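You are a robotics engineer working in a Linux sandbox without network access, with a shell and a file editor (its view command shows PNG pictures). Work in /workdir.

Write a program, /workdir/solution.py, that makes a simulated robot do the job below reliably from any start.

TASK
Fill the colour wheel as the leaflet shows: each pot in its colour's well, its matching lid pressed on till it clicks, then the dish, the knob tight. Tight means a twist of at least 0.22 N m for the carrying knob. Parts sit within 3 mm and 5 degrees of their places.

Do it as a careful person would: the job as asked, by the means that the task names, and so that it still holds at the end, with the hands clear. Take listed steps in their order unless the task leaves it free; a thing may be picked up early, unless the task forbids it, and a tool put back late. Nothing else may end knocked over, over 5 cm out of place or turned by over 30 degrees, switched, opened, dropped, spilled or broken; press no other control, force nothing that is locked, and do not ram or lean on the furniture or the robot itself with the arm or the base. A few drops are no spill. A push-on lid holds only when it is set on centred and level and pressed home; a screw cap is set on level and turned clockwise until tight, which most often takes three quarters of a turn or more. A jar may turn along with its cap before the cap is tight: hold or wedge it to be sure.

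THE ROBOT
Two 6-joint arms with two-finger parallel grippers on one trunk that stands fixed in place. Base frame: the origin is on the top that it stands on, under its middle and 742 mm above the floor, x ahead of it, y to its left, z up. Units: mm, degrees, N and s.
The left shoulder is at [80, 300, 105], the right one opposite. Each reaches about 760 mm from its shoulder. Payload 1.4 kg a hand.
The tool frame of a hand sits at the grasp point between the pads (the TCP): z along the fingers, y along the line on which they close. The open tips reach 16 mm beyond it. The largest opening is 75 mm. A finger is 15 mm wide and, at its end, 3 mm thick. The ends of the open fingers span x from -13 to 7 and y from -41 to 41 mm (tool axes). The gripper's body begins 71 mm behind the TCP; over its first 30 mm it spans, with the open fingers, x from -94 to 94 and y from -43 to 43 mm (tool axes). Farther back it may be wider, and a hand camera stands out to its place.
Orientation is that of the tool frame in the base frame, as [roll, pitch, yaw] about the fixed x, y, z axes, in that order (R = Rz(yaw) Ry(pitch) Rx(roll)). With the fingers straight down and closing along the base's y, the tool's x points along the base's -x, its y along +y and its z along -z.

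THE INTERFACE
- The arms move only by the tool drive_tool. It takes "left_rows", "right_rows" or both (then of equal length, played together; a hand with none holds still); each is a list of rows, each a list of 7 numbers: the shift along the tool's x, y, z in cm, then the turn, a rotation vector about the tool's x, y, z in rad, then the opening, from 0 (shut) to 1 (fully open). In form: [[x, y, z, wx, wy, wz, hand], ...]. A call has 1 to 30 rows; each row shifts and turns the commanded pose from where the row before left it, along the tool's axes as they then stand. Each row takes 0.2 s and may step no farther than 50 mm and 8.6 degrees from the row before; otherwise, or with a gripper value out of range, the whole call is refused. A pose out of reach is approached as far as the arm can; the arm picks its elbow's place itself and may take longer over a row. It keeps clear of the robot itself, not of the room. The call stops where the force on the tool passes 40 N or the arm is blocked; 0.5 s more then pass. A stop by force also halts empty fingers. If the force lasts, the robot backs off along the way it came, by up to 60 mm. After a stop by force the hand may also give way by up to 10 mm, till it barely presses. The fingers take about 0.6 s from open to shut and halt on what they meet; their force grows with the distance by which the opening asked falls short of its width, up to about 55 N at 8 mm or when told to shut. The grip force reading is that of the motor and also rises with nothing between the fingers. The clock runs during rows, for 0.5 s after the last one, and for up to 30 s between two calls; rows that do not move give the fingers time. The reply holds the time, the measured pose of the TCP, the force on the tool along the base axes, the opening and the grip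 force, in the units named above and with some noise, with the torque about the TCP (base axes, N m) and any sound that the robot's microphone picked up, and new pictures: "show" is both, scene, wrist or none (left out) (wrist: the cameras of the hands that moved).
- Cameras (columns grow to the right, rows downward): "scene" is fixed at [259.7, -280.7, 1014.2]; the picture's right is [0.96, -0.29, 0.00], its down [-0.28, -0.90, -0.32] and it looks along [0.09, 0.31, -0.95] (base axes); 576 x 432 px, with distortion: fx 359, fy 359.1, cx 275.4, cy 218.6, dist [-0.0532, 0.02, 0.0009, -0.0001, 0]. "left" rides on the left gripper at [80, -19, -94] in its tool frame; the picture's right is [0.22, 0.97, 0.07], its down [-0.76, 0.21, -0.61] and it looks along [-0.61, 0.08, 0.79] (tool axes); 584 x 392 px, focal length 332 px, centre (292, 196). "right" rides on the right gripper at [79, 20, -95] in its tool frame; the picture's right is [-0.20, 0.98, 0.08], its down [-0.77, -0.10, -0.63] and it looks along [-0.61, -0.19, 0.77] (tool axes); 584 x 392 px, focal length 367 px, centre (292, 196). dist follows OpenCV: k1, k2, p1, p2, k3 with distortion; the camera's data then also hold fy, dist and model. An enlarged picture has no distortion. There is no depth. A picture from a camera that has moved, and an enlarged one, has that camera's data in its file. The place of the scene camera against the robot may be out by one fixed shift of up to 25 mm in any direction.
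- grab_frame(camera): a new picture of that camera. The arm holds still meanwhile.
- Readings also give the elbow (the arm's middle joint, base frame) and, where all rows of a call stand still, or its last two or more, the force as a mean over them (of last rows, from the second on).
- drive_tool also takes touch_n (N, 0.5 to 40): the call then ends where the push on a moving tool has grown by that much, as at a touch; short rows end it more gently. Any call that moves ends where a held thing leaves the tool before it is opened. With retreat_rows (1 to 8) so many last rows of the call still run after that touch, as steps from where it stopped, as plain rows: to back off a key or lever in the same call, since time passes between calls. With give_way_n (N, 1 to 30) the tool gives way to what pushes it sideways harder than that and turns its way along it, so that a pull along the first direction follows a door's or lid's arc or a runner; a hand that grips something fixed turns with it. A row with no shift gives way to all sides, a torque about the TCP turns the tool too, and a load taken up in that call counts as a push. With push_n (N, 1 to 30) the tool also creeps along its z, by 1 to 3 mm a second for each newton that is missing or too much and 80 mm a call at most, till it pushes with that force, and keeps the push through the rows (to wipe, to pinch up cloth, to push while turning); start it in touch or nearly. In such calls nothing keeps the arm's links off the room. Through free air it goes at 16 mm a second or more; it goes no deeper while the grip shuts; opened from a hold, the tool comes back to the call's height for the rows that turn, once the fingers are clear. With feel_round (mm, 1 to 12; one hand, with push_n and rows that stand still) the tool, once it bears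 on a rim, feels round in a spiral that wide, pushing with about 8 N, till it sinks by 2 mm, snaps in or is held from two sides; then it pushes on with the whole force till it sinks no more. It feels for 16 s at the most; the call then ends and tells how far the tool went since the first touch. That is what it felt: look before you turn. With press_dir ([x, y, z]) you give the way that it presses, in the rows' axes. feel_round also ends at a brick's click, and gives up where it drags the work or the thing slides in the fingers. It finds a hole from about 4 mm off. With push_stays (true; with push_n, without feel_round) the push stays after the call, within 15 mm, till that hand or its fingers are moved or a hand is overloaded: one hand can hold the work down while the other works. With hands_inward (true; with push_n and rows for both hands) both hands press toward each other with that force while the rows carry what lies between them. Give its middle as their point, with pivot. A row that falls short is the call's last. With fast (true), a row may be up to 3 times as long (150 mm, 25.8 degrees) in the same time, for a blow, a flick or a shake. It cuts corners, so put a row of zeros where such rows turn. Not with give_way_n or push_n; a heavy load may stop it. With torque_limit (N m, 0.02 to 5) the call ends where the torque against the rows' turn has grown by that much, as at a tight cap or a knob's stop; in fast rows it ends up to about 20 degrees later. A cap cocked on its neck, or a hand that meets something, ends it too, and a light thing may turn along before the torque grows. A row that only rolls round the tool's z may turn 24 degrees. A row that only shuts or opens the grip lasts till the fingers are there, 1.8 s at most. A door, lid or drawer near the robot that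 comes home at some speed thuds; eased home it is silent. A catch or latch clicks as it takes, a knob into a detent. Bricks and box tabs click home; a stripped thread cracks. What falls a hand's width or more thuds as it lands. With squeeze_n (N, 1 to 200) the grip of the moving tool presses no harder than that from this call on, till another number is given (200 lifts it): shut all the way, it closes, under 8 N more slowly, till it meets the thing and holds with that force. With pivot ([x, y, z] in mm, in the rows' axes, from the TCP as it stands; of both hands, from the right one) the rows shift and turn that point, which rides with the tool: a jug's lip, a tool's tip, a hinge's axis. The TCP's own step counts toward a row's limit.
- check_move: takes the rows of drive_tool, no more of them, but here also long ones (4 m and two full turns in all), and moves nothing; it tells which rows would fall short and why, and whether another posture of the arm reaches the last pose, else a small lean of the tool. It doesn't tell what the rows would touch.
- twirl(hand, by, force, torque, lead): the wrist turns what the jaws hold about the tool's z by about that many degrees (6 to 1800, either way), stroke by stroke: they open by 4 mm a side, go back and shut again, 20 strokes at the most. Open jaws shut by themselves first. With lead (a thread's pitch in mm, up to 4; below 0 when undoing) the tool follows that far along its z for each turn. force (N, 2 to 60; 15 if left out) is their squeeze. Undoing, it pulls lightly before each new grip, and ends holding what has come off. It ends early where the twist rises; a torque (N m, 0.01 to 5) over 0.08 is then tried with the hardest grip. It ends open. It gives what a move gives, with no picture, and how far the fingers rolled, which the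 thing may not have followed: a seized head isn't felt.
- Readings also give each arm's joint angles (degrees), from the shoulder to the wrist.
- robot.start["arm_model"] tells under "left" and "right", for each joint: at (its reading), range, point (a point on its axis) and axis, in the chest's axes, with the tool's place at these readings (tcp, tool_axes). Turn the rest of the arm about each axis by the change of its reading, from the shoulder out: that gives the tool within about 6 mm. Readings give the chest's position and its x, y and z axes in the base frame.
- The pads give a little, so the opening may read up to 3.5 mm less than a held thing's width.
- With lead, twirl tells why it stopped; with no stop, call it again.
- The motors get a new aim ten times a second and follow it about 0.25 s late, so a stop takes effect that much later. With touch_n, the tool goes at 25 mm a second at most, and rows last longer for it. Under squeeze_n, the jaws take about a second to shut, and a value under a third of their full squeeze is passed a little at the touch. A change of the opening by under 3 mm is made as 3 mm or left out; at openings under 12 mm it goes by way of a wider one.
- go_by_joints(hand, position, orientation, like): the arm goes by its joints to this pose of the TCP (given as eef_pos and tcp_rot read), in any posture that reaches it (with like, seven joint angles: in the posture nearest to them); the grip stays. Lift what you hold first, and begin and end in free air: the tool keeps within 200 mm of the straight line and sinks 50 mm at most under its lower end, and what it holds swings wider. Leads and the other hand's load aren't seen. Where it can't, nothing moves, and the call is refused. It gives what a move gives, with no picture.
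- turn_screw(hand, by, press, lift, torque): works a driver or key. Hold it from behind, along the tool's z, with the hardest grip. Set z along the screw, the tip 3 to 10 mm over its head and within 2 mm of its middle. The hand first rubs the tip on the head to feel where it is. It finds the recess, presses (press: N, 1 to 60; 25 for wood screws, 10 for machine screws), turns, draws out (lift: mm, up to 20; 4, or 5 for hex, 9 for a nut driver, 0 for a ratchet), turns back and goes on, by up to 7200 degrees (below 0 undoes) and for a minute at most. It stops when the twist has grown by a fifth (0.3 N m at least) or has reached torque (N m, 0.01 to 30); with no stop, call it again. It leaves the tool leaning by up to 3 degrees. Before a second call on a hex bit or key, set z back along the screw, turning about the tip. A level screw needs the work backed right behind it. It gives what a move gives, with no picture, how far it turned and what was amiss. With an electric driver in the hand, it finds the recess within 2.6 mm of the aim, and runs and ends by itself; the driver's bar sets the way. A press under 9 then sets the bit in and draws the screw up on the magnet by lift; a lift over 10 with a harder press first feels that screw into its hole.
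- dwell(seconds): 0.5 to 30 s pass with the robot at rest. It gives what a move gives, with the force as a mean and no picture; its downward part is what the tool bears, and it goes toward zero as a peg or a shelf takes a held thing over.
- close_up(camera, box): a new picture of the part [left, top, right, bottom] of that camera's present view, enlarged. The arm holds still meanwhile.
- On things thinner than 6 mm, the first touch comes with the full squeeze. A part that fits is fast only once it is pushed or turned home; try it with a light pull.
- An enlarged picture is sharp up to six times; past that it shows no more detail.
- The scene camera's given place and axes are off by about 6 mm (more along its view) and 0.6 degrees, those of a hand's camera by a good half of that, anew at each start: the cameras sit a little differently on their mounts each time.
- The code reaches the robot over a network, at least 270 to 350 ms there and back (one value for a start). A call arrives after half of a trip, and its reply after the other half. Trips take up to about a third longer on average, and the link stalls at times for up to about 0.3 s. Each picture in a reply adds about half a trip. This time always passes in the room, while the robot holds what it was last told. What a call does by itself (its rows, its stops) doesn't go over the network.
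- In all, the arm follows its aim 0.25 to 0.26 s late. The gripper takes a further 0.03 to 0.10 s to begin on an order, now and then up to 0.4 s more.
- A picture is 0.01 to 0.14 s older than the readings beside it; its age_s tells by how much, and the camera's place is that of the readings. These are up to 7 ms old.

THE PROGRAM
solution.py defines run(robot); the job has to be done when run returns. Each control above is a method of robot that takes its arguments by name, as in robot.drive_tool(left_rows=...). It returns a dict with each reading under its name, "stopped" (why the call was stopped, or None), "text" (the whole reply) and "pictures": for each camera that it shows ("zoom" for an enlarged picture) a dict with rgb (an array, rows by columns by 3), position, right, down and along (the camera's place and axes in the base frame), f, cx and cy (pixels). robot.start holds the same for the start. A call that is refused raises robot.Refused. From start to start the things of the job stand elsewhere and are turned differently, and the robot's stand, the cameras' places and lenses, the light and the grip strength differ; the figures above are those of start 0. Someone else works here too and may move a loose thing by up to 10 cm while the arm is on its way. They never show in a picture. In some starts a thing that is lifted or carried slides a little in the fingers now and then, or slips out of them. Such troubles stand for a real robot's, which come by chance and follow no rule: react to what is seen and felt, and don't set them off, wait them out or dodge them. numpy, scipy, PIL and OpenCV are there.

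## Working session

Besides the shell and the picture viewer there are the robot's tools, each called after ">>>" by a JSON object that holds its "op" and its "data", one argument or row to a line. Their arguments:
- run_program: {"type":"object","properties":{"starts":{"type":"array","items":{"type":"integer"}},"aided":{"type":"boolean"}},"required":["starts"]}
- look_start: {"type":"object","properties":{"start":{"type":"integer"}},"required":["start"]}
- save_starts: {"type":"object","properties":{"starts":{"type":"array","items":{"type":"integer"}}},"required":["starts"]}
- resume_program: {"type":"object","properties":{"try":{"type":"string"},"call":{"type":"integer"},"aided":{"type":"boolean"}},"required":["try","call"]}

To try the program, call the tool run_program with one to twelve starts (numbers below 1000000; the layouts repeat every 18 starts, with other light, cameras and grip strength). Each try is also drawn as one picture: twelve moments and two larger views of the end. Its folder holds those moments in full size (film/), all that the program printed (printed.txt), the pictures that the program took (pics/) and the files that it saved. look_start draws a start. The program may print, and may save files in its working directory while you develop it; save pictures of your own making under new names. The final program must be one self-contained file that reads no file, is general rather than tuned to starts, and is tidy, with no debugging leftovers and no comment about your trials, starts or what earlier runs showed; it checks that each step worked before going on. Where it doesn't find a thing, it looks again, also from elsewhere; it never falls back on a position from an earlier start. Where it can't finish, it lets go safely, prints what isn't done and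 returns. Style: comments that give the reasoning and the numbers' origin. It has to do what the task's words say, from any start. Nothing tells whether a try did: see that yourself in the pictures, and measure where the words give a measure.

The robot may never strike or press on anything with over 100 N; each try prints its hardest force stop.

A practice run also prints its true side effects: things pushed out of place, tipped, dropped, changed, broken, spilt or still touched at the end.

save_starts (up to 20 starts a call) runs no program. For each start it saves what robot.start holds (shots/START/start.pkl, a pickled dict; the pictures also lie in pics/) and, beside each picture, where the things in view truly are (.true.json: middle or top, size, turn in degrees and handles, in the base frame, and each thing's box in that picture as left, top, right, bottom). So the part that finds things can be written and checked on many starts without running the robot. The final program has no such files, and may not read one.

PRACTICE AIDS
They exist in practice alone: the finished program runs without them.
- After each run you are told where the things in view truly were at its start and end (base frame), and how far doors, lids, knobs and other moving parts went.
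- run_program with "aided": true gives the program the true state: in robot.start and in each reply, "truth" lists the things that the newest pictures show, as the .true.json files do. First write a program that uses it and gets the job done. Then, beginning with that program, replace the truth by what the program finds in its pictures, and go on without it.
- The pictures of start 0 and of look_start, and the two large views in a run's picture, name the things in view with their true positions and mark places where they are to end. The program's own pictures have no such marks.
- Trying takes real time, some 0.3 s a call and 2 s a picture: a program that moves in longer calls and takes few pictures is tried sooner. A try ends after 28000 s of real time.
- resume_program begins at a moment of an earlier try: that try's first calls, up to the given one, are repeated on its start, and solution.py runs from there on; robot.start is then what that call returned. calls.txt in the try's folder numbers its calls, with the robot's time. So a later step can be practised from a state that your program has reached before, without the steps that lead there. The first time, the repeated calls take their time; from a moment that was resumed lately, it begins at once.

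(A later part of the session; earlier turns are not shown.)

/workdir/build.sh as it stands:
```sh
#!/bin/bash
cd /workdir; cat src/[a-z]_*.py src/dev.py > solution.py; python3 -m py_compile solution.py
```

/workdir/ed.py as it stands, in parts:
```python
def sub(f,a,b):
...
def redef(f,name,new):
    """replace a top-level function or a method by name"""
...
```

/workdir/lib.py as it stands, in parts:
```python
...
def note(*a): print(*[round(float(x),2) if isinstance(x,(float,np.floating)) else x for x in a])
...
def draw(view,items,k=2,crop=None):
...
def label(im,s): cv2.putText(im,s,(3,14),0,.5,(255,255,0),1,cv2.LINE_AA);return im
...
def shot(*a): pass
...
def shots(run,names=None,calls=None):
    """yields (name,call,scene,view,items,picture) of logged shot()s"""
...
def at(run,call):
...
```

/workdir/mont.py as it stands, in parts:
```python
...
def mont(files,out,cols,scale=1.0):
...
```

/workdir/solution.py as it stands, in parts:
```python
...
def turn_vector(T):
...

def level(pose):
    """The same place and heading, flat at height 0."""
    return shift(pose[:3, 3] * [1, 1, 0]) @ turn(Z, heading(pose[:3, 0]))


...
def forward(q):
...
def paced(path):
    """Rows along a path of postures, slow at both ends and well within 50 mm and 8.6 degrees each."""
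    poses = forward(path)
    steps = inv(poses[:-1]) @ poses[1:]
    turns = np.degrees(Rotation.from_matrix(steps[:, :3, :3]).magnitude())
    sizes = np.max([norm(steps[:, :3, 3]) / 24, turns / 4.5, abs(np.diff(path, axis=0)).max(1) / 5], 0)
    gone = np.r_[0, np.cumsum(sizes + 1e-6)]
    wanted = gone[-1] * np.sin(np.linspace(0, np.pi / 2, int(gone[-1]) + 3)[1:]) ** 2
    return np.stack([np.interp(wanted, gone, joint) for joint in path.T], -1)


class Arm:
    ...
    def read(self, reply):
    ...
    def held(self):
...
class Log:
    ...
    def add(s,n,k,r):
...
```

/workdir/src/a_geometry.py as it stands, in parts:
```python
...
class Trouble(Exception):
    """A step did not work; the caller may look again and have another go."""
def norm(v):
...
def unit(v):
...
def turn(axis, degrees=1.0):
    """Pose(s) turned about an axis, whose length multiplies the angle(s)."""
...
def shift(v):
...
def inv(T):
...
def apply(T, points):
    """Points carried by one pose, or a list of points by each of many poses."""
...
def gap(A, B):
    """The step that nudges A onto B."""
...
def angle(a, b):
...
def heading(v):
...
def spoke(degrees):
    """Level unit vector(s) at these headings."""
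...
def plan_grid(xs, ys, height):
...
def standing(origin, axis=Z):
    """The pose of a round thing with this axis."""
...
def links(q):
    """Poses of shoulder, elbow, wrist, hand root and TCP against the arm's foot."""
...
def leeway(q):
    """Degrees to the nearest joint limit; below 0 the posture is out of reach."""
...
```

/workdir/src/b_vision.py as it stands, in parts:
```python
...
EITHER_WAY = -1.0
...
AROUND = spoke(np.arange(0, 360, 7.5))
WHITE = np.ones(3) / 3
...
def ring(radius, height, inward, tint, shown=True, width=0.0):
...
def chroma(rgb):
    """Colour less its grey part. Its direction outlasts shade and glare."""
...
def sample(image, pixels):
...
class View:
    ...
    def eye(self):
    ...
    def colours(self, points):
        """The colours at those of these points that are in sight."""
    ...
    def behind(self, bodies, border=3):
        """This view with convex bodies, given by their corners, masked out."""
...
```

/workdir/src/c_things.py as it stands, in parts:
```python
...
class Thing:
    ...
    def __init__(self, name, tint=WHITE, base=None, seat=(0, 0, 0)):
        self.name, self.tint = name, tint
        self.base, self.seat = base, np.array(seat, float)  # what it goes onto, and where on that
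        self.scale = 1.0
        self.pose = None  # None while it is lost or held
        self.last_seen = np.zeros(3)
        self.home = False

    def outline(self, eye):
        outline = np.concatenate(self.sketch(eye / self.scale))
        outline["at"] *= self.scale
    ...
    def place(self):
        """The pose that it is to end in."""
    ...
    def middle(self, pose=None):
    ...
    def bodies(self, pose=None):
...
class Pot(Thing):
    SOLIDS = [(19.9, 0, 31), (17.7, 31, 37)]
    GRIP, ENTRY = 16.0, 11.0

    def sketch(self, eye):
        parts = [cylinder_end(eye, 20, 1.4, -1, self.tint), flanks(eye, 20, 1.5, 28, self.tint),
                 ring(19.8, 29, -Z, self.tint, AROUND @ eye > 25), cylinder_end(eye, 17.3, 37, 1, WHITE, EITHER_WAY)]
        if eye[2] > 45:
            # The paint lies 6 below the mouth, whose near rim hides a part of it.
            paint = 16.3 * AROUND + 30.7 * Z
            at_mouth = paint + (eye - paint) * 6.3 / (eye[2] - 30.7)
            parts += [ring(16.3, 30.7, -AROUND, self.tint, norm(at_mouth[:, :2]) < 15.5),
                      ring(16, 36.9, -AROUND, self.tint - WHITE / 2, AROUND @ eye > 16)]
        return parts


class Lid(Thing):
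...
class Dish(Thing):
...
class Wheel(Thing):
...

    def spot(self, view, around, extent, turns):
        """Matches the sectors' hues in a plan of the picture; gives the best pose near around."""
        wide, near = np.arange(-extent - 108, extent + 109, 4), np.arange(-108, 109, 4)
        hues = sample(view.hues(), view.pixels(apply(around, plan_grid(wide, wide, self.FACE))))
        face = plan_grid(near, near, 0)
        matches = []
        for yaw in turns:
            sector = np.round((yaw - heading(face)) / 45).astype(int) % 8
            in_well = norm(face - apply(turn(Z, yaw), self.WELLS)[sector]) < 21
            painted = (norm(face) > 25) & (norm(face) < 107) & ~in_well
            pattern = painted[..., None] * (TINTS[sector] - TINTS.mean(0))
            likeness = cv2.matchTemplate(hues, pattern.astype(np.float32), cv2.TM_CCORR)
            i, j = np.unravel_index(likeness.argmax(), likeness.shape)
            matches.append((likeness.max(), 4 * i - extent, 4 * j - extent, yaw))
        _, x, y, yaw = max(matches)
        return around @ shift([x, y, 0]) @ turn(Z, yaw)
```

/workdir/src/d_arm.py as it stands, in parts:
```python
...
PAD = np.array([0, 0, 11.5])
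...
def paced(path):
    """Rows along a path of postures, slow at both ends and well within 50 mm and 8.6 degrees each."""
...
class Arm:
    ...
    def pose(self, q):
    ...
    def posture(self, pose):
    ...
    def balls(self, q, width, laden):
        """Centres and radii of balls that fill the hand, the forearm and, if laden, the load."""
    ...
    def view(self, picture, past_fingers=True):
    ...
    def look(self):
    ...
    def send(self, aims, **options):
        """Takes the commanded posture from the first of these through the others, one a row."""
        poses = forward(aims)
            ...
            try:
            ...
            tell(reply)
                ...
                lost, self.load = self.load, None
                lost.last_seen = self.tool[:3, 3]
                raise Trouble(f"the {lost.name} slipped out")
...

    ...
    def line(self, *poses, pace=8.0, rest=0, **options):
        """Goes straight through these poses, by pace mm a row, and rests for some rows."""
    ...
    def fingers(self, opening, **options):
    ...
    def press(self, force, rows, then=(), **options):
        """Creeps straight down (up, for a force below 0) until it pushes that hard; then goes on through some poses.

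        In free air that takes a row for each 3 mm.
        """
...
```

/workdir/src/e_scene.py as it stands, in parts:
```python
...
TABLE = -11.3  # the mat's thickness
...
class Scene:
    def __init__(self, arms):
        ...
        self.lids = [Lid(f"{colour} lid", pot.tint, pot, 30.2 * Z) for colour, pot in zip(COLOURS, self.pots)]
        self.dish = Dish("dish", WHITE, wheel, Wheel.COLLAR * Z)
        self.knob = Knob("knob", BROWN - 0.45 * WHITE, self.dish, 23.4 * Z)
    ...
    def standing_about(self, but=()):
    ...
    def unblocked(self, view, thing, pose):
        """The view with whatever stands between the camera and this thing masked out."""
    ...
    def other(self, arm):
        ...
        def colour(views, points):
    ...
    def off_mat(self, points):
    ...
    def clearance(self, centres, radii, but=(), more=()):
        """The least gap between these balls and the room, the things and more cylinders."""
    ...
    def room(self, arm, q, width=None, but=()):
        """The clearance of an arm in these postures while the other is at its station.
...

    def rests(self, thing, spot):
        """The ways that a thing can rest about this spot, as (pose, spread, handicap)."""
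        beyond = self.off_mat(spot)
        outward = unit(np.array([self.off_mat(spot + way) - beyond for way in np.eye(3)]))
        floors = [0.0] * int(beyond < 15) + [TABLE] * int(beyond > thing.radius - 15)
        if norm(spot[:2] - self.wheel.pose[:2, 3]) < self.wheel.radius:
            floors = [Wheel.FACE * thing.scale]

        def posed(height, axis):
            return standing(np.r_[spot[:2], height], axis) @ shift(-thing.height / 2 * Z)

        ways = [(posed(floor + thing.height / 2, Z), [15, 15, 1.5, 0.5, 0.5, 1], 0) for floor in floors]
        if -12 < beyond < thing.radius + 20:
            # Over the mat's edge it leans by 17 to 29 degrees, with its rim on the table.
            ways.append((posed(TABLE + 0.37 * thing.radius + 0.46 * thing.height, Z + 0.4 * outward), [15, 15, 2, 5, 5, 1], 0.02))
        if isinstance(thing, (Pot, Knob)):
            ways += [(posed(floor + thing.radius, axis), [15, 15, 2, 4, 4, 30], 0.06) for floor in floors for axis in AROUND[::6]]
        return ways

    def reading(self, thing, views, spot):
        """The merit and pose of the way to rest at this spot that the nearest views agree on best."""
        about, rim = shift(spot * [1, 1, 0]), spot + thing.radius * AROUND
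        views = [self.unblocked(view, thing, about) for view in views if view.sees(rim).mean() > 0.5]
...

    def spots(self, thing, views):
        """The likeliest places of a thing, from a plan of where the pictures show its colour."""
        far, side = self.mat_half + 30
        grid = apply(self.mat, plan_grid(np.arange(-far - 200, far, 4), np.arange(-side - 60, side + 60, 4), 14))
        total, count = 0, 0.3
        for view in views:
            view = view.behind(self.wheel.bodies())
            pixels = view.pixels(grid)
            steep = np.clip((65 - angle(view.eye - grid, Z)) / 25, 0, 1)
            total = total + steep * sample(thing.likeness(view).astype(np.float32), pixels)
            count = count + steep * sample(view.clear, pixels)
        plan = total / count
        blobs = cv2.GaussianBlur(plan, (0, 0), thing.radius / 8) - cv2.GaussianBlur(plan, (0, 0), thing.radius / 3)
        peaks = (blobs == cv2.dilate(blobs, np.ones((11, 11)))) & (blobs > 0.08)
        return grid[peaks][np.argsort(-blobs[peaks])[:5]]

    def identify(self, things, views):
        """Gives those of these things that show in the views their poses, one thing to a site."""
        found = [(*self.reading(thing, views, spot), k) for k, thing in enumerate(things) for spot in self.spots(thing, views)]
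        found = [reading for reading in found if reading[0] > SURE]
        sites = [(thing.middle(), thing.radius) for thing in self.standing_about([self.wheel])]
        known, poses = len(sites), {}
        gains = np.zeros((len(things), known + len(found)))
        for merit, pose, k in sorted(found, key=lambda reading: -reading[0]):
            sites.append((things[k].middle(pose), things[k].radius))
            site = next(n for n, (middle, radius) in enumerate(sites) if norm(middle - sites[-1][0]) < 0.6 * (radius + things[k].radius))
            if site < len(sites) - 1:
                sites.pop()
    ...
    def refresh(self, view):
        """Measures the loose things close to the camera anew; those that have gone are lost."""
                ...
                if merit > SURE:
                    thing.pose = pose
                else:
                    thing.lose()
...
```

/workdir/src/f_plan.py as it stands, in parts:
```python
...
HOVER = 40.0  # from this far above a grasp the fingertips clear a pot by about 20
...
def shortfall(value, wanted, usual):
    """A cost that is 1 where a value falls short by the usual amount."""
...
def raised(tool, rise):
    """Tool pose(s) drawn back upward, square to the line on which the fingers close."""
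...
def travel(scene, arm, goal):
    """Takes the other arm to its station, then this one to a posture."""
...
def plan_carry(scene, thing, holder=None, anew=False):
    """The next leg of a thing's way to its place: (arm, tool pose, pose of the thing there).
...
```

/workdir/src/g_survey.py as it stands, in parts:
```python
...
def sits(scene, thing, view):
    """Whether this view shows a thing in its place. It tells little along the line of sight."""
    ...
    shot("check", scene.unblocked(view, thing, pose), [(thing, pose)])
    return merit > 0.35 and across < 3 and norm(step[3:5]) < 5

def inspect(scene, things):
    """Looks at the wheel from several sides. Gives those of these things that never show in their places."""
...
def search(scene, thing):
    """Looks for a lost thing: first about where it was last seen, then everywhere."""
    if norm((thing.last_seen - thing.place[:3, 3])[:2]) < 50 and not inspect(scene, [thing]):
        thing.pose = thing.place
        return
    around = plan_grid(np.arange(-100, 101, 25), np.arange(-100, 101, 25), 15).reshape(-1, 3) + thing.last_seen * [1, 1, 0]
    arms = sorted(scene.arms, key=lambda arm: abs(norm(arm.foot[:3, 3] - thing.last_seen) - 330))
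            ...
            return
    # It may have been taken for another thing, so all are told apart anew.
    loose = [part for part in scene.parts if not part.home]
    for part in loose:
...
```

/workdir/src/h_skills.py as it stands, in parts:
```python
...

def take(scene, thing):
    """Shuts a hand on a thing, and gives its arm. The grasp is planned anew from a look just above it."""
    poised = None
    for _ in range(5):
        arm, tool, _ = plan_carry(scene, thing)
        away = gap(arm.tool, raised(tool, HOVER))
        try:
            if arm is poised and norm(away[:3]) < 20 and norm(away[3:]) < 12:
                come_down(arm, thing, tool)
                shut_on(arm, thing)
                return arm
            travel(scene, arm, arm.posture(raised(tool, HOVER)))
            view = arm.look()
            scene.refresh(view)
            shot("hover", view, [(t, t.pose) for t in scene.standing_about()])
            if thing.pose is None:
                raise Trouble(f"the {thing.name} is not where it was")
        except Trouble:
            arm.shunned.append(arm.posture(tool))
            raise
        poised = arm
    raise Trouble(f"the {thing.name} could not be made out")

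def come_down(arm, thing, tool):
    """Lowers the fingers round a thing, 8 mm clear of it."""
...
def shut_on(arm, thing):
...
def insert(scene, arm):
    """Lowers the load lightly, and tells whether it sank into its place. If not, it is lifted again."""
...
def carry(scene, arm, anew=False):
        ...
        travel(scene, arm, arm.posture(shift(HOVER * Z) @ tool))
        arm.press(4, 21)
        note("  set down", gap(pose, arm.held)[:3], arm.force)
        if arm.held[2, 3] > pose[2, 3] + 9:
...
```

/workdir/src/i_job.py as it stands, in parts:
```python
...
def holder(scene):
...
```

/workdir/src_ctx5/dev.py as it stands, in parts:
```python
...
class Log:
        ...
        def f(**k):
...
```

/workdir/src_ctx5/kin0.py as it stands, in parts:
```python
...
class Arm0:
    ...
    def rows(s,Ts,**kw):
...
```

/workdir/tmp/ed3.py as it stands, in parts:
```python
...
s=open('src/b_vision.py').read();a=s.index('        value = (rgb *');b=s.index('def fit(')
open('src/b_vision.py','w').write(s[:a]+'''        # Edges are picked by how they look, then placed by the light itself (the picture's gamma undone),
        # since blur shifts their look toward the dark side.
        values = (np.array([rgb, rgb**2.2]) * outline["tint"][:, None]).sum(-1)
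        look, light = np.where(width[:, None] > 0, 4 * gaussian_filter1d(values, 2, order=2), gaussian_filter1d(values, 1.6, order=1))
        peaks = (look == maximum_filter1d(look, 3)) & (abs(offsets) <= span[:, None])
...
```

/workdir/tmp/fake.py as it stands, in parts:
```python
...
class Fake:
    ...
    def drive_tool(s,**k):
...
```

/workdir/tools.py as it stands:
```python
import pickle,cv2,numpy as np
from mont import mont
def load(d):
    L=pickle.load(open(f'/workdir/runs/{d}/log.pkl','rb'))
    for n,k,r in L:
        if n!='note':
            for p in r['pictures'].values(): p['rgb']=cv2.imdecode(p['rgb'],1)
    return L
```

```bash
cd /workdir && cat show.py | head -20; ./py show.py 042_start148 hover 228,238 2
```

```text
# ./py show.py run names(comma|all) calls(a-b,c|all) [zoom crop cols]
from lib import *
run,names,calls=sys.argv[1:4];k,crop,cols=[float(x) for x in sys.argv[4:7]] or (1,0,3)
calls=None if calls=='all' else [c for r in calls.split(',') for c in range(int(r.split('-')[0]),int(r.split('-')[-1])+1)]
o=[label(draw(v,it,k,(it[-1][0].middle(it[-1][1]),int(crop)) if crop else None),f'{c} {n}') for n,c,S,v,it,p in shots(run,None if names=='all' else names.split(','),calls)]
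mont(o[:30],'tmp/a.png',int(cols))Traceback (most recent call last):
  File "/workdir/show.py", line 3, in <module>
    run,names,calls=sys.argv[1:4];k,crop,cols=[float(x) for x in sys.argv[4:7]] or (1,0,3)
                                  ^^^^^^^^^^^
ValueError: not enough values to unpack (expected 3, got 1)
```

View /workdir/tmp/a.png

```text
The path /workdir/tmp/a.png does not exist. Please provide a valid path.
```

```bash
cd /workdir && grep -l "slipped" runs/*/notes.txt; grep -B6 "left the tool" runs/036_start101/notes.txt | cut -c1-150; cat > tmp/s53.py <<'E'
from lib import *
o=[]
for n,c,S,v,it,p in shots('042_start148',['hover','hold'],[228,141,149,204]):
    o.append(label(draw(v,it,1.15),f'{c} {n}'))
mont(o,'tmp/a.png',2)
S=at('042_start148',204);a=S.arms[0];t=a.load;print(a.hold,inv(a.hold)@np.r_[PAD,1]);T=t.place@turn(Z,np.arange(0,360,10))@inv(a.hold);q=a.posture(T);ok=leeway(q)>0
for k in np.where(ok)[0][::2]:
    C,r=a.balls(q[k:k+1],t.width+10,False);g=[S.clearance(C[:,i:i+1],r[i:i+1],[t])[0] for i in range(len(r))];print(q[k].round(),np.argmin(g),min(g).round(1),S.room(a,q[k:k+1],t.width+10))
E
./py tmp/s53.py
```

```text
runs/021_start24/notes.txt
runs/022_start10/notes.txt
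runs/042_start149/notes.txt
[[-0.95 -0.   -0.3   6.5 ]
 [-0.    1.   -0.    0.19]
 [ 0.3   0.   -0.95 26.25]
 [ 0.    0.    0.    1.  ]] [ 1.79 -0.17 16.02  1.  ]
[-29.   2. 120.  44.  11.  36.] 3 -0.7 [-0.74]
[-30.   4. 118.  49.  15.  56.] 3 -0.7 [-0.74]
[-30.   6. 115.  55.  18.  77.] 3 -0.7 [-0.74]
[-30.   8. 113.  61.  18.  98.] 3 -0.7 [-0.74]
[ -27.   10.  111.   65.  -16. -107.] 3 -0.7 [-0.74]
[-26.   7. 114.  58. -17. -86.] 3 -0.7 [-0.74]
[-27.   5. 117.  52. -15. -65.] 3 -0.7 [-0.74]
[-27.   3. 119.  46. -12. -44.] 3 -0.7 [-0.74]
[-28.   2. 121.  42.  -7. -24.] 3 -0.7 [-0.74]
[-28.   1. 121.  41.  -1.  -4.] 3 -0.7 [-0.74]
[-29.   1. 121.  41.   5.  16.] 3 -0.7 [-0.74]
```

View /workdir/tmp/a.png

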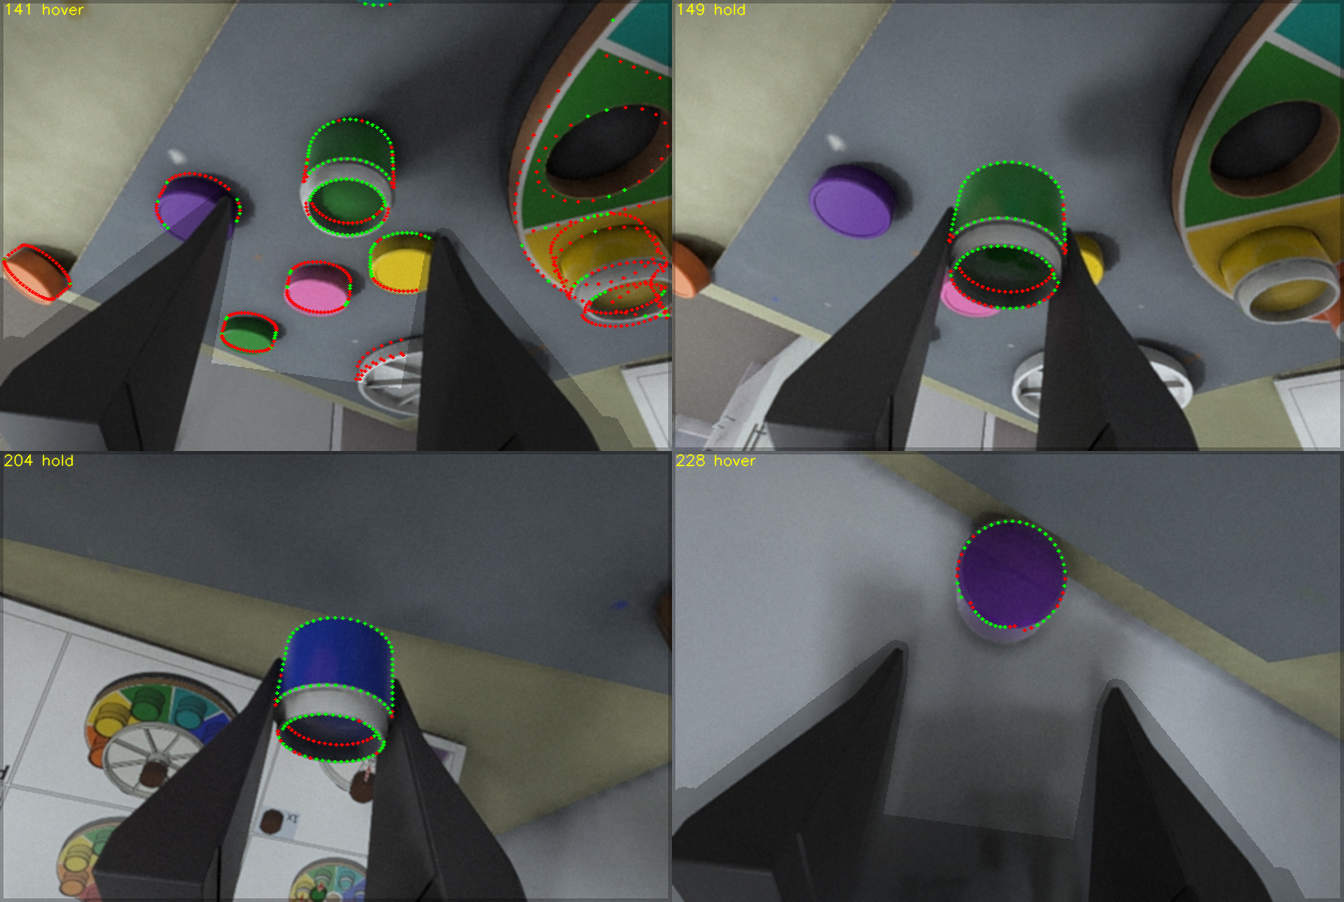

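```bash
cd /workdir && cat > tmp/s56.py <<'E'
from lib import *
import lib
rec=[]
lib.note=lambda *a:rec.append(a)
import collections;D=collections.defaultdict(list)
for run in '036_start101 037_start105 037_start131 037_start107 042_start149'.split():
  k=0
  for n,c,S,v,it,p in shots(run,['check']):
    t=it[0][0]
    if t not in S.pots+S.lids: continue
    k+=1
    if k>70:break
    v=v.arm.view(p);pot=t if t in S.pots else t.base
    if run=='042_start149' and t.name=='green pot':kind='empty';t.pose=t.place
    else: kind='pot' if t is pot else 'lid'
    u=S.unblocked(v,t,t.place);P=apply(pot.place,(17.5*spoke(heading(apply(inv(pot.place),v.eye))+np.arange(-60,61,10))+34*Z)*t.scale)
    col=u.colours(P)
    if len(col)>3:
        m=np.median(col,0);D[kind+' sat'].append(norm(chroma(m))/(m.max()+15))
    if kind=='pot':
        l=S.lids[S.pots.index(pot)];t.pose=t.place;ok=sits(S,l,v);D['lid merit on bare pot'].append(rec[-1][3]);D['passes'].append(ok*1.)
for k,x in D.items(): print(k,len(x),np.percentile(x,[0,2,10,50,90,98,100]))
E
./py tmp/s56.py; grep -hA1 " shut " runs/03[67]*/notes.txt runs/042*/notes.txt | grep hold | sed 's/.*hold \[ *//' | awk '{print int($3+100.5)-100}' | sort -n | uniq -c | tr '\n' ' '
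```

```text
pot sat 72 [0.   0.01 0.01 0.03 0.06 0.08 0.09]
lid merit on bare pot 72 [-2.75 -1.94 -0.16  0.1   0.19  0.24  0.24]
passes 72 [0. 0. 0. 0. 0. 0. 0.]
lid sat 52 [0.3  0.3  0.34 0.51 0.61 0.67 0.69]
empty sat 52 [0.01 0.03 0.03 0.06 0.1  0.17 0.17]
      1 -5       1 -4       4 -3       5 -2      28 -1      35 0       9 1       1 2       1 4       1 13 
```

```bash
cd /workdir && cat > tmp/e.py <<'E'
from ed import *
sub('c_','GRIP, ENTRY = 16.0, 11.0','GRIP, ENTRY = 18.5, 11.0')
sub('c_','''AROUND @ eye > 16)]
        return parts''','''AROUND @ eye > 16)]
        if eye[2] < -20:
            parts.append(ring(19.3, 0.3, -AROUND, WHITE, AROUND @ eye > 20, EITHER_WAY))
        return parts''')
sub('c_','''        self.home = False

    def outline''','''        self.home = False
        self.fallen = False  # then it may rest on anything, at any slant

    def outline''')
sub('d_','lost.last_seen = self.tool[:3, 3]','lost.last_seen, lost.fallen = self.tool[:3, 3], True')
sub('h_','''    thing.pose = pose
    arm.fingers(thing.width + 10)''','''    thing.pose, thing.fallen = pose, False
    arm.fingers(thing.width + 10)''')
sub('h_','''        arm.press(4, 21)
''','''        arm.line(shift(12 * Z) @ tool, pace=5, touch_n=8)
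        arm.press(4, 5 + int((arm.held - pose)[2, 3] / 1.5))
''')
sub('d_','In free air that takes a row for each 3 mm.','In free air it goes 1.6 mm a row.')
sub('g_','''    return merit > 0.35 and across''','''    # An empty well comes up to 0.37 as a pot, a bare pot to 0.24 as a lid.
    return merit > (0.48 if thing in scene.pots else 0.33) and across''')
sub('g_','''    if norm((thing.last_seen - thing.place[:3, 3])[:2]) < 50 and not inspect(scene, [thing]):
        thing.pose = thing.place
        return
''','''    if norm((thing.last_seen - thing.place[:3, 3])[:2]) < 50:
        thing.fallen = bool(inspect(scene, [thing]))
        if not thing.fallen:
            thing.pose = thing.place
            return
''')
sub('g_','''    # It may have been taken for another thing, so all are told apart anew.
''','''    # It may have toppled, or have been taken for another thing, so all are told apart anew.
    thing.fallen = True
''')
redef('e_','Scene.rests','''    def rests(self, thing, spot):
        """The ways that a thing can rest about this spot, as (pose, spread, handicap)."""
        def posed(height, axis):
            return standing(np.r_[spot[:2], height], axis) @ shift(-thing.height / 2 * Z)

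        ways = []
        if thing.fallen:
            axes = [Z, -Z] + [axis + rise * Z for rise in (2, 0.7, 0) for axis in AROUND[::6]]
            ways += [(posed(spot[2], axis), [15] * 6, 0.1) for axis in axes]
        if norm(spot[:2] - self.wheel.pose[:2, 3]) < self.wheel.radius:
            return ways
        beyond = self.off_mat(spot)
        floors = [0.0] * int(beyond < 15) + [TABLE] * int(beyond > thing.radius - 15)
        ways += [(posed(floor + thing.height / 2, Z), [15, 15, 1.5, 0.5, 0.5, 1], 0) for floor in floors]
        if -12 < beyond < thing.radius + 20:
            # Over the mat's edge it leans by 17 to 29 degrees, with its rim on the table.
            outward = unit(np.array([self.off_mat(spot + way) - beyond for way in np.eye(3)]))
            ways.append((posed(TABLE + 0.37 * thing.radius + 0.46 * thing.height, Z + 0.4 * outward), [15, 15, 2, 5, 5, 1], 0.02))
        if isinstance(thing, (Pot, Knob)):
            ways += [(posed(floor + thing.radius, axis), [15, 15, 2, 2, 2, 30], 0.06) for floor in floors for axis in AROUND[::6]]
        return ways
''')
redef('e_','Scene.spots','''    def spots(self, thing, views):
        """The likeliest places of a thing, from plans of where the pictures show its colour."""
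        far, side = self.mat_half + 30
        ground = apply(self.mat, plan_grid(np.arange(-far - 200, far, 4), np.arange(-side - 60, side + 60, 4), 14))
        grids = np.array([ground + rise * Z for rise in ((0, 15, 30, 45, 60, 75) if thing.fallen else (0,))])
        alike = self.wheel.bodies()
        if thing.fallen:
            alike = [body for other in self.standing_about() if other.tint is thing.tint for body in other.bodies()]
            alike += [self.wheel.sector(k) for k, pot in enumerate(self.pots) if pot.tint is thing.tint]
        views = [view.behind(alike) for view in views]
        likenesses = [thing.likeness(view).astype(np.float32) for view in views]
        layers = []
        for grid in grids:
            total, count = 0, 0.3
            for view, likeness in zip(views, likenesses):
                pixels = view.pixels(grid)
                steep = np.clip((65 - angle(view.eye - grid, Z)) / 25, 0, 1)
                total = total + steep * sample(likeness, pixels)
                count = count + steep * sample(view.clear, pixels)
            near, around = (cv2.GaussianBlur(total / count, (0, 0), thing.radius / k) for k in (8, 3))
            layers.append(near - around)
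        blobs = np.max(layers, 0)
        peaks = (blobs == cv2.dilate(blobs, np.ones((11, 11)))) & (blobs > 0.08)
        spots = grids[(np.argmax(layers, 0)[peaks], *np.nonzero(peaks))][np.argsort(-blobs[peaks])[:5]]
        # On its own colour it doesn't stand out.
        return [*spots, thing.middle(thing.place) + 6 * Z] if thing.fallen else spots
''')
sub('c_','''    def spot(self, view, around''','''    def sector(self, k):
        """The corners of the kth colour's part of the face."""
        return apply(self.pose, self.scale * (np.r_[111 * spoke(np.linspace(-23, 23, 5) - 45 * k), [0 * Z]] + self.FACE * Z))

    def spot(self, view, around''')
sub('e_','self.dish = Dish("dish", WHITE, wheel','self.dish = Dish("dish", 3 * WHITE, wheel')
redef('f_','route','''def skirting(scene, arm, postures, veer):
    """These postures, shifted so that the load goes round the wheel, not across it.

    It enters and leaves along a spoke that veers off the nearest by so many degrees.
    """
    tools = arm.pose(postures)
    centre, clear = scene.wheel.pose[:3, 3], scene.wheel.radius + arm.load.radius + 15
    straight = (tools @ arm.hold)[:, :3, 3] - centre
    start, end = straight[0], straight[-1]
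    veer *= np.sign(np.cross(start, end)[2])
    gates = [point if norm(point[:2]) > clear else clear * spoke(heading(point) + off) + point[2] * Z
             for point, off in ((start, veer), (end, -veer))]
    between = np.linspace(*gates, 400)
    between[:, :2] = unit(between[:, :2]) * np.maximum(norm(between[:, :2]), clear)[:, None]
    between[60:-60, 2] = min(start[2], end[2])
    way = np.r_[[start], between, [end]]
    gone = np.r_[0, np.cumsum(norm(np.diff(way, axis=0)) + 1e-6)]
    way = np.stack([np.interp(np.linspace(0, gone[-1], len(postures)), gone, axis) for axis in way.T], -1)
    return arm.posture(shift(way - straight) @ tools)


def route(scene, arm, goal):
    """Postures to a goal: all joints turn evenly, and the shoulder lifts the hand over what is in the way.

    A load is carried no higher than need be, and clear of the parts that are already in place.
    """
    even = np.linspace(arm.q, goal, 41)
    bulge = np.sin(np.linspace(0, np.pi, 41))[:, None] * np.eye(6)[0]
    courses = [skirting(scene, arm, even, veer) for veer in (10, 30, 50) if arm.load in scene.pots + scene.lids]
    courses = [course for course in courses if leeway(course).min() > 0 and course[:, 2].min() > 38]
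    courses += [even + detour * bulge for detour in (0, -12, 12, -30, 30)]
    columns = np.r_[[0] * 20, 0:41, [40] * 20]
    lifts = np.arange(21)
    ways = []
    for course in courses:
        grid = course[:, None] - 1.5 * lifts[:, None] * np.eye(6)[1]
        room = scene.room(arm, grid)
        centres, radii = arm.balls(grid, arm.width, True)
        # Below 50 mm it could meet a pot that someone has moved.
        costs = shortfall(room, 28, 4) + shortfall((centres[..., 2] - radii).min(-1), 55, 8) + 0.1 * lifts
        costs += shortfall(norm(links(grid)[3][..., :2, 3]), 110, 5)  # over its foot the swing is ill defined
        totals = [np.where(lifts == 0, 0, np.inf)]
        for column in columns:
            totals.append(minimum_filter1d(totals[-1], 3) + costs[column])
        chosen = [0]
        for total in totals[-2:0:-1]:
            chosen.insert(0, np.where(abs(lifts - chosen[0]) <= 1, total, np.inf).argmin())
        ways.append((room[columns, chosen].min() - min(room[0, 0], room[-1, 0], 15), grid[columns, chosen]))
        if ways[-1][0] > -2:
            break
    spare, path = max(ways, key=lambda way: way[0])
    note("  route", arm.side, goal.round(), "spare", spare, len(ways), len(courses)) if len(ways) > 1 or arm.load and len(courses) < 8 else None
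    if spare < -8:
        raise Trouble("there is no free way for the arm")
    return paced(path)
''')
redef('h_','take','''def take(scene, thing):
    """Shuts a hand on a thing, and gives its arm. The grasp is planned anew from a look just above it."""
    arm, tool, _ = plan_carry(scene, thing)
    try:
        for _ in range(4):
            travel(scene, arm, arm.posture(raised(tool, HOVER)))
            view = arm.look()
            scene.refresh(view)
            shot("hover", view, [(t, t.pose) for t in scene.standing_about()])
            if thing.pose is None:
                raise Trouble(f"the {thing.name} is not where it was")
            arm, tool, _ = plan_carry(scene, thing)
            away = gap(arm.tool, raised(tool, HOVER))
            if arm is view.arm and norm(away[:3]) < 20 and norm(away[3:]) < 12:
                come_down(arm, thing, tool)
                shut_on(arm, thing)
                return arm
        raise Trouble(f"the {thing.name} could not be made out")
    except Trouble:
        arm.shunned.append(arm.posture(tool))
        raise
''')
E
./py tmp/e.py; cat > tmp/s57.py <<'E'
from lib import *
import re
run=sys.argv[1];im=np.zeros((560,1000,3),'u1');f=lambda p:np.c_[500-p[:,1],280-p[:,0]].astype('i4');cv2.circle(im,(500,280),111,(90,90,90))
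for l in open(f'runs/{run}/notes.txt'):
    m=re.match(r'\[(\d+) .* put (.*) final \[(.*)\]',l)
    if m:
        S=at(run,int(m[1]));a=holder(S)
        if not a: continue
        t0=time.time();P=route(S,a,np.array(m[3].split(),float));p=(a.pose(P)@a.hold)[:,:3,3];print(m[2],a.side,len(P),p[:,2].round()[::4],round(time.time()-t0,1))
        c=np.clip(128+200*a.load.tint,0,255).tolist();cv2.polylines(im,[f(p)],False,c)
        for u in f(p):cv2.circle(im,tuple(u.tolist()),2,c,-1)
mont([im],'tmp/a.png',1)
E
./py tmp/s57.py 037_start105
```

```text
red pot left 13 [56. 61. 59. 17.] 0.1
  route left [-34.  42.  66.  38.  10.  14.] spare 0.0 1 7
orange pot left 27 [51. 54. 65. 60. 67. 63. 28.] 0.2
  route left [-38.  35.  78.  33.   1.   2.] spare 0.0 1 5
yellow pot left 23 [ 53.  69.  69. 100.  83.  25.] 0.2
green pot left 22 [49. 61. 60. 63. 77. 22.] 0.2
teal pot left 21 [54. 60. 58. 57. 54. 13.] 0.2
blue pot left 17 [53. 60. 56. 63. 13.] 0.2
  route left [-21.  26.  87.  48.   1.   5.] spare 0.0 1 7
purple pot left 12 [55. 65. 57.] 0.2
pink pot left 19 [47. 57. 62. 67. 30.] 0.2
red lid left 30 [50. 57. 61. 54. 57. 84. 89. 50.] 0.1
  route left [-33.  42.  63.  42.   6.   6.] spare 0.0 1 6
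orange lid left 17 [56. 66. 61. 85. 44.] 0.1
yellow lid right 18 [56. 55. 67. 94. 48.] 0.1
green lid right 11 [55. 80. 63.] 0.1
teal lid right 22 [54. 60. 60. 59. 90. 46.] 0.1
blue lid right 25 [55. 64. 75. 74. 62. 83. 47.] 0.1
purple lid right 38 [54. 54. 55. 56. 61. 59. 62. 70. 84. 48.] 0.1
  route left [-20.  27.  86.  34.  -2.  -5.] spare 0.0 1 5
pink lid left 20 [ 55.  57.  99. 136.  73.] 0.1
  route right [41. 39. 60. 47.  0.  1.] spare 0.0 1 5
dish right 21 [ 54.  55.  92. 140. 109.  68.] 0.2
  route right [41. 31. 70. 37.  0. -0.] spare 0.0 1 5
knob right 23 [ 46.  56.  66.  86. 125. 109.] 0.2
```

View /workdir/tmp/a.png

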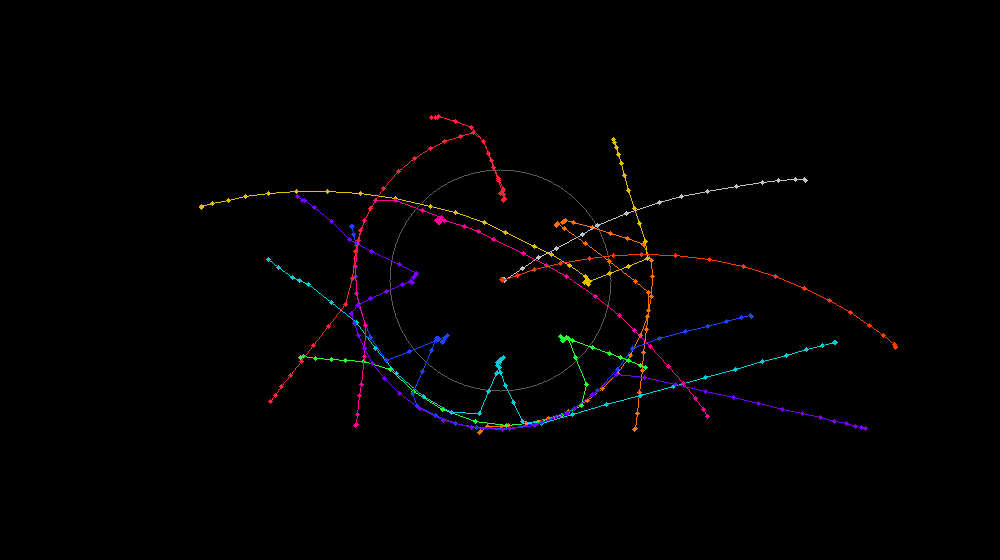

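```bash
cd /workdir && cat > tmp/e.py <<'E'
from ed import *
redef('f_','skirting','''def skirting(scene, arm, postures, veer, near_side):
    """These postures, shifted so that the load goes round the wheel: the short way, or by the robot's side.

    It enters and leaves along a spoke that veers off the nearest by so many degrees.
    """
    tools = arm.pose(postures)
    clear = scene.wheel.radius + arm.load.radius + 15
    straight = (tools @ arm.hold - scene.wheel.pose)[:, :3, 3]
    start, end = straight[0], straight[-1]
    middle = -clear * X if near_side else (start + end) / 2
    first, last = (point if norm(point[:2]) > clear else point[2] * Z + clear * spoke(heading(point) + veer * np.sign(np.cross(point, middle)[2]))
                   for point in (start, end))
    between = np.r_[np.linspace(first, middle, 200), np.linspace(middle, last, 200)]
    between[:, :2] = unit(between[:, :2]) * np.maximum(norm(between[:, :2]), clear)[:, None]
    between[60:-60, 2] = min(start[2], end[2])
    way = np.r_[[start], between, [end]]
    way = resampled(way, norm(np.diff(way, axis=0)), np.linspace(0, 1, len(postures)))
    return arm.posture(shift(way - straight) @ tools)
''')
sub('f_','''[skirting(scene, arm, even, veer) for veer in (10, 30, 50) if arm.load in scene.pots + scene.lids]''','''[skirting(scene, arm, even, veer, near_side) for veer in (10, 30, 50) for near_side in (False, True)
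               if arm.load in scene.pots + scene.lids]''')
sub('f_','or arm.load and len(courses) < 8','or arm.load and len(courses) < 6')
sub('d_','''    gone = np.r_[0, np.cumsum(sizes + 1e-6)]
    wanted = gone[-1] * np.sin(np.linspace(0, np.pi / 2, int(gone[-1]) + 3)[1:]) ** 2
    return np.stack([np.interp(wanted, gone, joint) for joint in path.T], -1)
''','''    return resampled(path, sizes, np.sin(np.linspace(0, np.pi / 2, int(sizes.sum()) + 3)[1:]) ** 2)
''')
sub('a_','''def level(pose):''','''def resampled(path, sizes, shares):
    """The points at these shares of a path whose steps have these sizes."""
    gone = np.r_[0, np.cumsum(sizes + 1e-6)]
    return np.stack([np.interp(shares * gone[-1], gone, column) for column in path.T], -1)


def level(pose):''')
E
./py tmp/e.py; ./py tmp/s57.py 037_start105 | grep -E "route|yellow pot|pink lid"; cat > exp/drop.py <<'E'

_paced,_play=paced,Arm.play
_rng=np.random.default_rng(int(time.time()));_dropped=set()
def _dplay(s,P,**o):
    if s.load and len(P)>11 and not o and isinstance(P,np.ndarray) and norm((s.pose(P[-1])@s.hold-s.load.place)[:2,3])<15 and norm((s.held-s.load.place)[:2,3])>40 and s.load not in _dropped and _rng.random()<DROP.get(type(s.load).__name__,0):
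        _dropped.add(s.load);k=int(_rng.uniform(.15,1)*(len(P)-2));t=s.load
        Q=forward(np.r_[[s.q],P[:k+2]]);rows=[np.r_[d[:3,3]/10,np.radians(turn_vector(d)),(j>=k)*(t.width+4)/75].tolist() for j,d in enumerate(inv(Q[:-1])@Q[1:])]
        for j in range(0,len(rows),30): s.read(s.robot.drive_tool(**{s.side+'_rows':rows[j:j+30]}))
        note('DROP',t.name,s.held[:3,3]);s.robot.drive_tool(**{s.side+'_rows':[[0]*6+[rows[-1][-1]]]*2},show='wrist')
        return _play(s,[s.q]*3)
    return _play(s,P,**o)
Arm.play=_dplay
E
./build.sh; cat exp/drop.py >> solution.py; cat >> solution.py <<'E'
DROP={}
_survey=survey
def survey(S):
    _survey(S)
    if not any(p.pose is not None and p.pose[1,3]>390 for p in S.pots): DROP.update(Pot=.6,Lid=.6,Dish=1,Knob=1)
E
```

```text
yellow pot left 34 [53. 66. 71. 57. 61. 63. 57. 57. 17.] 0.2
pink lid left 34 [55. 64. 65. 62. 75. 79. 58. 85. 50.] 0.1
  route right [41. 39. 60. 47.  0.  1.] spare 0.0 1 5
  route right [41. 31. 70. 37.  0. -0.] spare 0.0 1 5
```

>>> {"op": "run_program", "data": {
  "starts": [148,105]
}}

```text
start 148: the program ran to its end; ended at 1536 s after 462 calls; force stops 0; side effects: none; picture: runs/043_start148/film.png
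truly, at the start (base frame, mm): red paint pot middle [401.0, 325.0, 21.0], turned 160.0 degrees; orange paint pot middle [279.0, 341.0, 21.0], turned -91.0 degrees; yellow paint pot middle [520.0, 40.0, 21.0], turned 82.0 degrees; green paint pot middle [158.0, 300.0, 15.0], turned -24.0 degrees; teal paint pot middle [313.0, 259.0, 21.0], turned -118.0 degrees; blue paint pot middle [525.0, 258.0, 21.0], turned 8.0 degrees; purple paint pot middle [233.0, 508.0, 11.0], turned -173.0 degrees; pink paint pot middle [386.0, 507.0, 9.0], turned 62.0 degrees; mixing dish middle [518.0, -128.0, 15.0], turned 111.0 degrees; red pot lid middle [207.0, 188.0, 9.0], turned -45.0 degrees; yellow pot lid middle [365.0, -60.0, 9.0], turned -162.0 degrees; green pot lid middle [367.0, -212.0, 9.0], turned -80.0 degrees; teal pot lid middle [228.0, 27.0, 9.0], turned 35.0 degrees; blue pot lid middle [214.0, 128.0, 9.0], turned 149.0 degrees; purple pot lid middle [262.0, -123.0, 9.0], turned -80.0 degrees; pink pot lid middle [354.0, -122.0, 9.0], turned -69.0 degrees
truly, at the end (base frame, mm): red paint pot middle [461.0, 121.0, 37.0], turned 136.0 degrees; orange paint pot middle [444.0, 62.0, 37.0], turned -121.0 degrees; yellow paint pot middle [392.0, 32.0, 37.0], turned 52.0 degrees; green paint pot middle [333.0, 48.0, 37.0], turned -104.0 degrees; teal paint pot middle [303.0, 102.0, 37.0], turned -145.0 degrees; blue paint pot middle [319.0, 160.0, 37.0], turned -27.0 degrees; purple paint pot middle [233.0, 508.0, 11.0], turned -173.0 degrees; pink paint pot middle [386.0, 507.0, 9.0], turned 62.0 degrees; mixing dish middle [518.0, -128.0, 15.0], turned 111.0 degrees; red pot lid middle [207.0, 188.0, 9.0], turned -45.0 degrees; yellow pot lid middle [365.0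, -60.0, 9.0], turned -162.0 degrees; teal pot lid middle [228.0, 27.0, 9.0], turned 35.0 degrees; blue pot lid middle [214.0, 128.0, 9.0], turned 149.0 degrees; purple pot lid middle [262.0, -123.0, 9.0], turned -80.0 degrees; pink pot lid middle [354.0, -122.0, 9.0], turned -69.0 degrees; carrying knob middle [471.0, 396.0, 17.0], turned 18.0 degrees
Trying again, as the teal pot did not go in.
Trying again, as the teal pot did not go in.
Trying again, as the purple pot is out of the hands' reach.
Trying again, as the purple pot is out of the hands' reach.
Trying again, as the purple pot is out of the hands' reach.
Trying again, as the purple pot is out of the hands' reach.
Trying again, as the purple pot is out of the hands' reach.
Trying again, as the purple pot is out of the hands' reach.
Trying again, as the purple pot is not where it was.
Trying again, as the purple pot is out of the hands' reach.
Trying again, as the purple pot is out of the hands' reach.
Trying again, as the purple pot is out of the hands' reach.
Stopped, as the purple pot could not be put in its place. Not done: purple pot, pink pot, red lid, orange lid, yellow lid, green lid, teal lid, blue lid, purple lid, pink lid, dish, knob.

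start 105: the program ran to its end; ended at 1302 s after 417 calls; force stops 0; side effects: cw pot pink is still touched; pressed on wally+ with the arm or base; picture: runs/043_start105/film.png
truly, at the start (base frame, mm): red paint pot middle [616.0, 145.0, 28.0], turned 68.0 degrees; orange paint pot middle [310.0, 65.0, 28.0], turned -81.0 degrees; yellow paint pot middle [497.0, 363.0, 28.0], turned -10.0 degrees; green paint pot middle [361.0, 249.0, 28.0], turned 48.0 degrees; teal paint pot middle [455.0, 292.0, 28.0], turned 153.0 degrees; blue paint pot middle [498.0, 213.0, 28.0], turned 159.0 degrees; purple paint pot middle [523.0, 272.0, 28.0], turned -173.0 degrees; pink paint pot middle [300.0, 189.0, 28.0], turned 159.0 degrees; mixing dish middle [602.0, -232.0, 21.0], turned -164.0 degrees; red pot lid middle [354.0, -252.0, 16.0], turned 172.0 degrees; orange pot lid middle [331.0, -86.0, 16.0], turned 130.0 degrees; yellow pot lid middle [616.0, -39.0, 16.0], turned 40.0 degrees; green pot lid middle [392.0, -95.0, 16.0], turned 173.0 degrees; teal pot lid middle [437.0, -275.0, 16.0], turned 73.0 degrees; blue pot lid middle [455.0, -192.0, 16.0], turned -175.0 degrees; purple pot lid middle [357.0, -321.0, 16.0], turned -141.0 degrees
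truly, at the end (base frame, mm): red paint pot middle [546.0, 72.0, 44.0], turned 29.0 degrees; orange paint pot middle [529.0, 11.0, 44.0], turned -96.0 degrees; yellow paint pot middle [474.0, -21.0, 44.0], turned -67.0 degrees; green paint pot middle [414.0, -4.0, 44.0], turned 20.0 degrees; teal paint pot middle [382.0, 51.0, 44.0], turned 103.0 degrees; blue paint pot middle [399.0, 111.0, 44.0], turned 107.0 degrees; purple paint pot middle [453.0, 143.0, 44.0], turned 177.0 degrees; pink paint pot middle [316.0, 176.0, 55.0], turned -169.0 degrees; mixing dish middle [602.0, -232.0, 21.0], turned -164.0 degrees; red pot lid middle [354.0, -252.0, 16.0], turned 172.0 degrees; orange pot lid middle [331.0, -86.0, 16.0], turned 130.0 degrees; yellow pot lid middle [616.0, -39.0, 16.0], turned 40.0 degrees; green pot lid middle [392.0, -95.0, 16.0], turned 173.0 degrees; teal pot lid middle [437.0, -275.0, 16.0], turned 73.0 degrees; blue pot lid middle [455.0, -192.0, 16.0], turned -175.0 degrees; purple pot lid middle [357.0, -321.0, 16.0], turned -141.0 degrees
Trying again, as the orange pot slipped out.
Trying again, as the yellow pot slipped out.
Trying again, as the green pot slipped out.
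Trying again, as the blue pot slipped out.
Trying again, as the pink pot slipped out.
Trying again, as the arm was stopped on its way.
Trying again, as the arm was stopped on its way.
Trying again, as the arm was stopped on its way.
Trying again, as the arm was stopped on its way.
Trying again, as the arm was stopped on its way.
Trying again, as the arm was stopped on its way.
Trying again, as the arm was stopped on its way.
Trying again, as the arm was stopped on its way.
Trying again, as the arm was stopped on its way.
Stopped, as the pink pot could not be put in its place. Not done: pink pot, red lid, orange lid, yellow lid, green lid, teal lid, blue lid, purple lid, pink lid, dish, knob.
```

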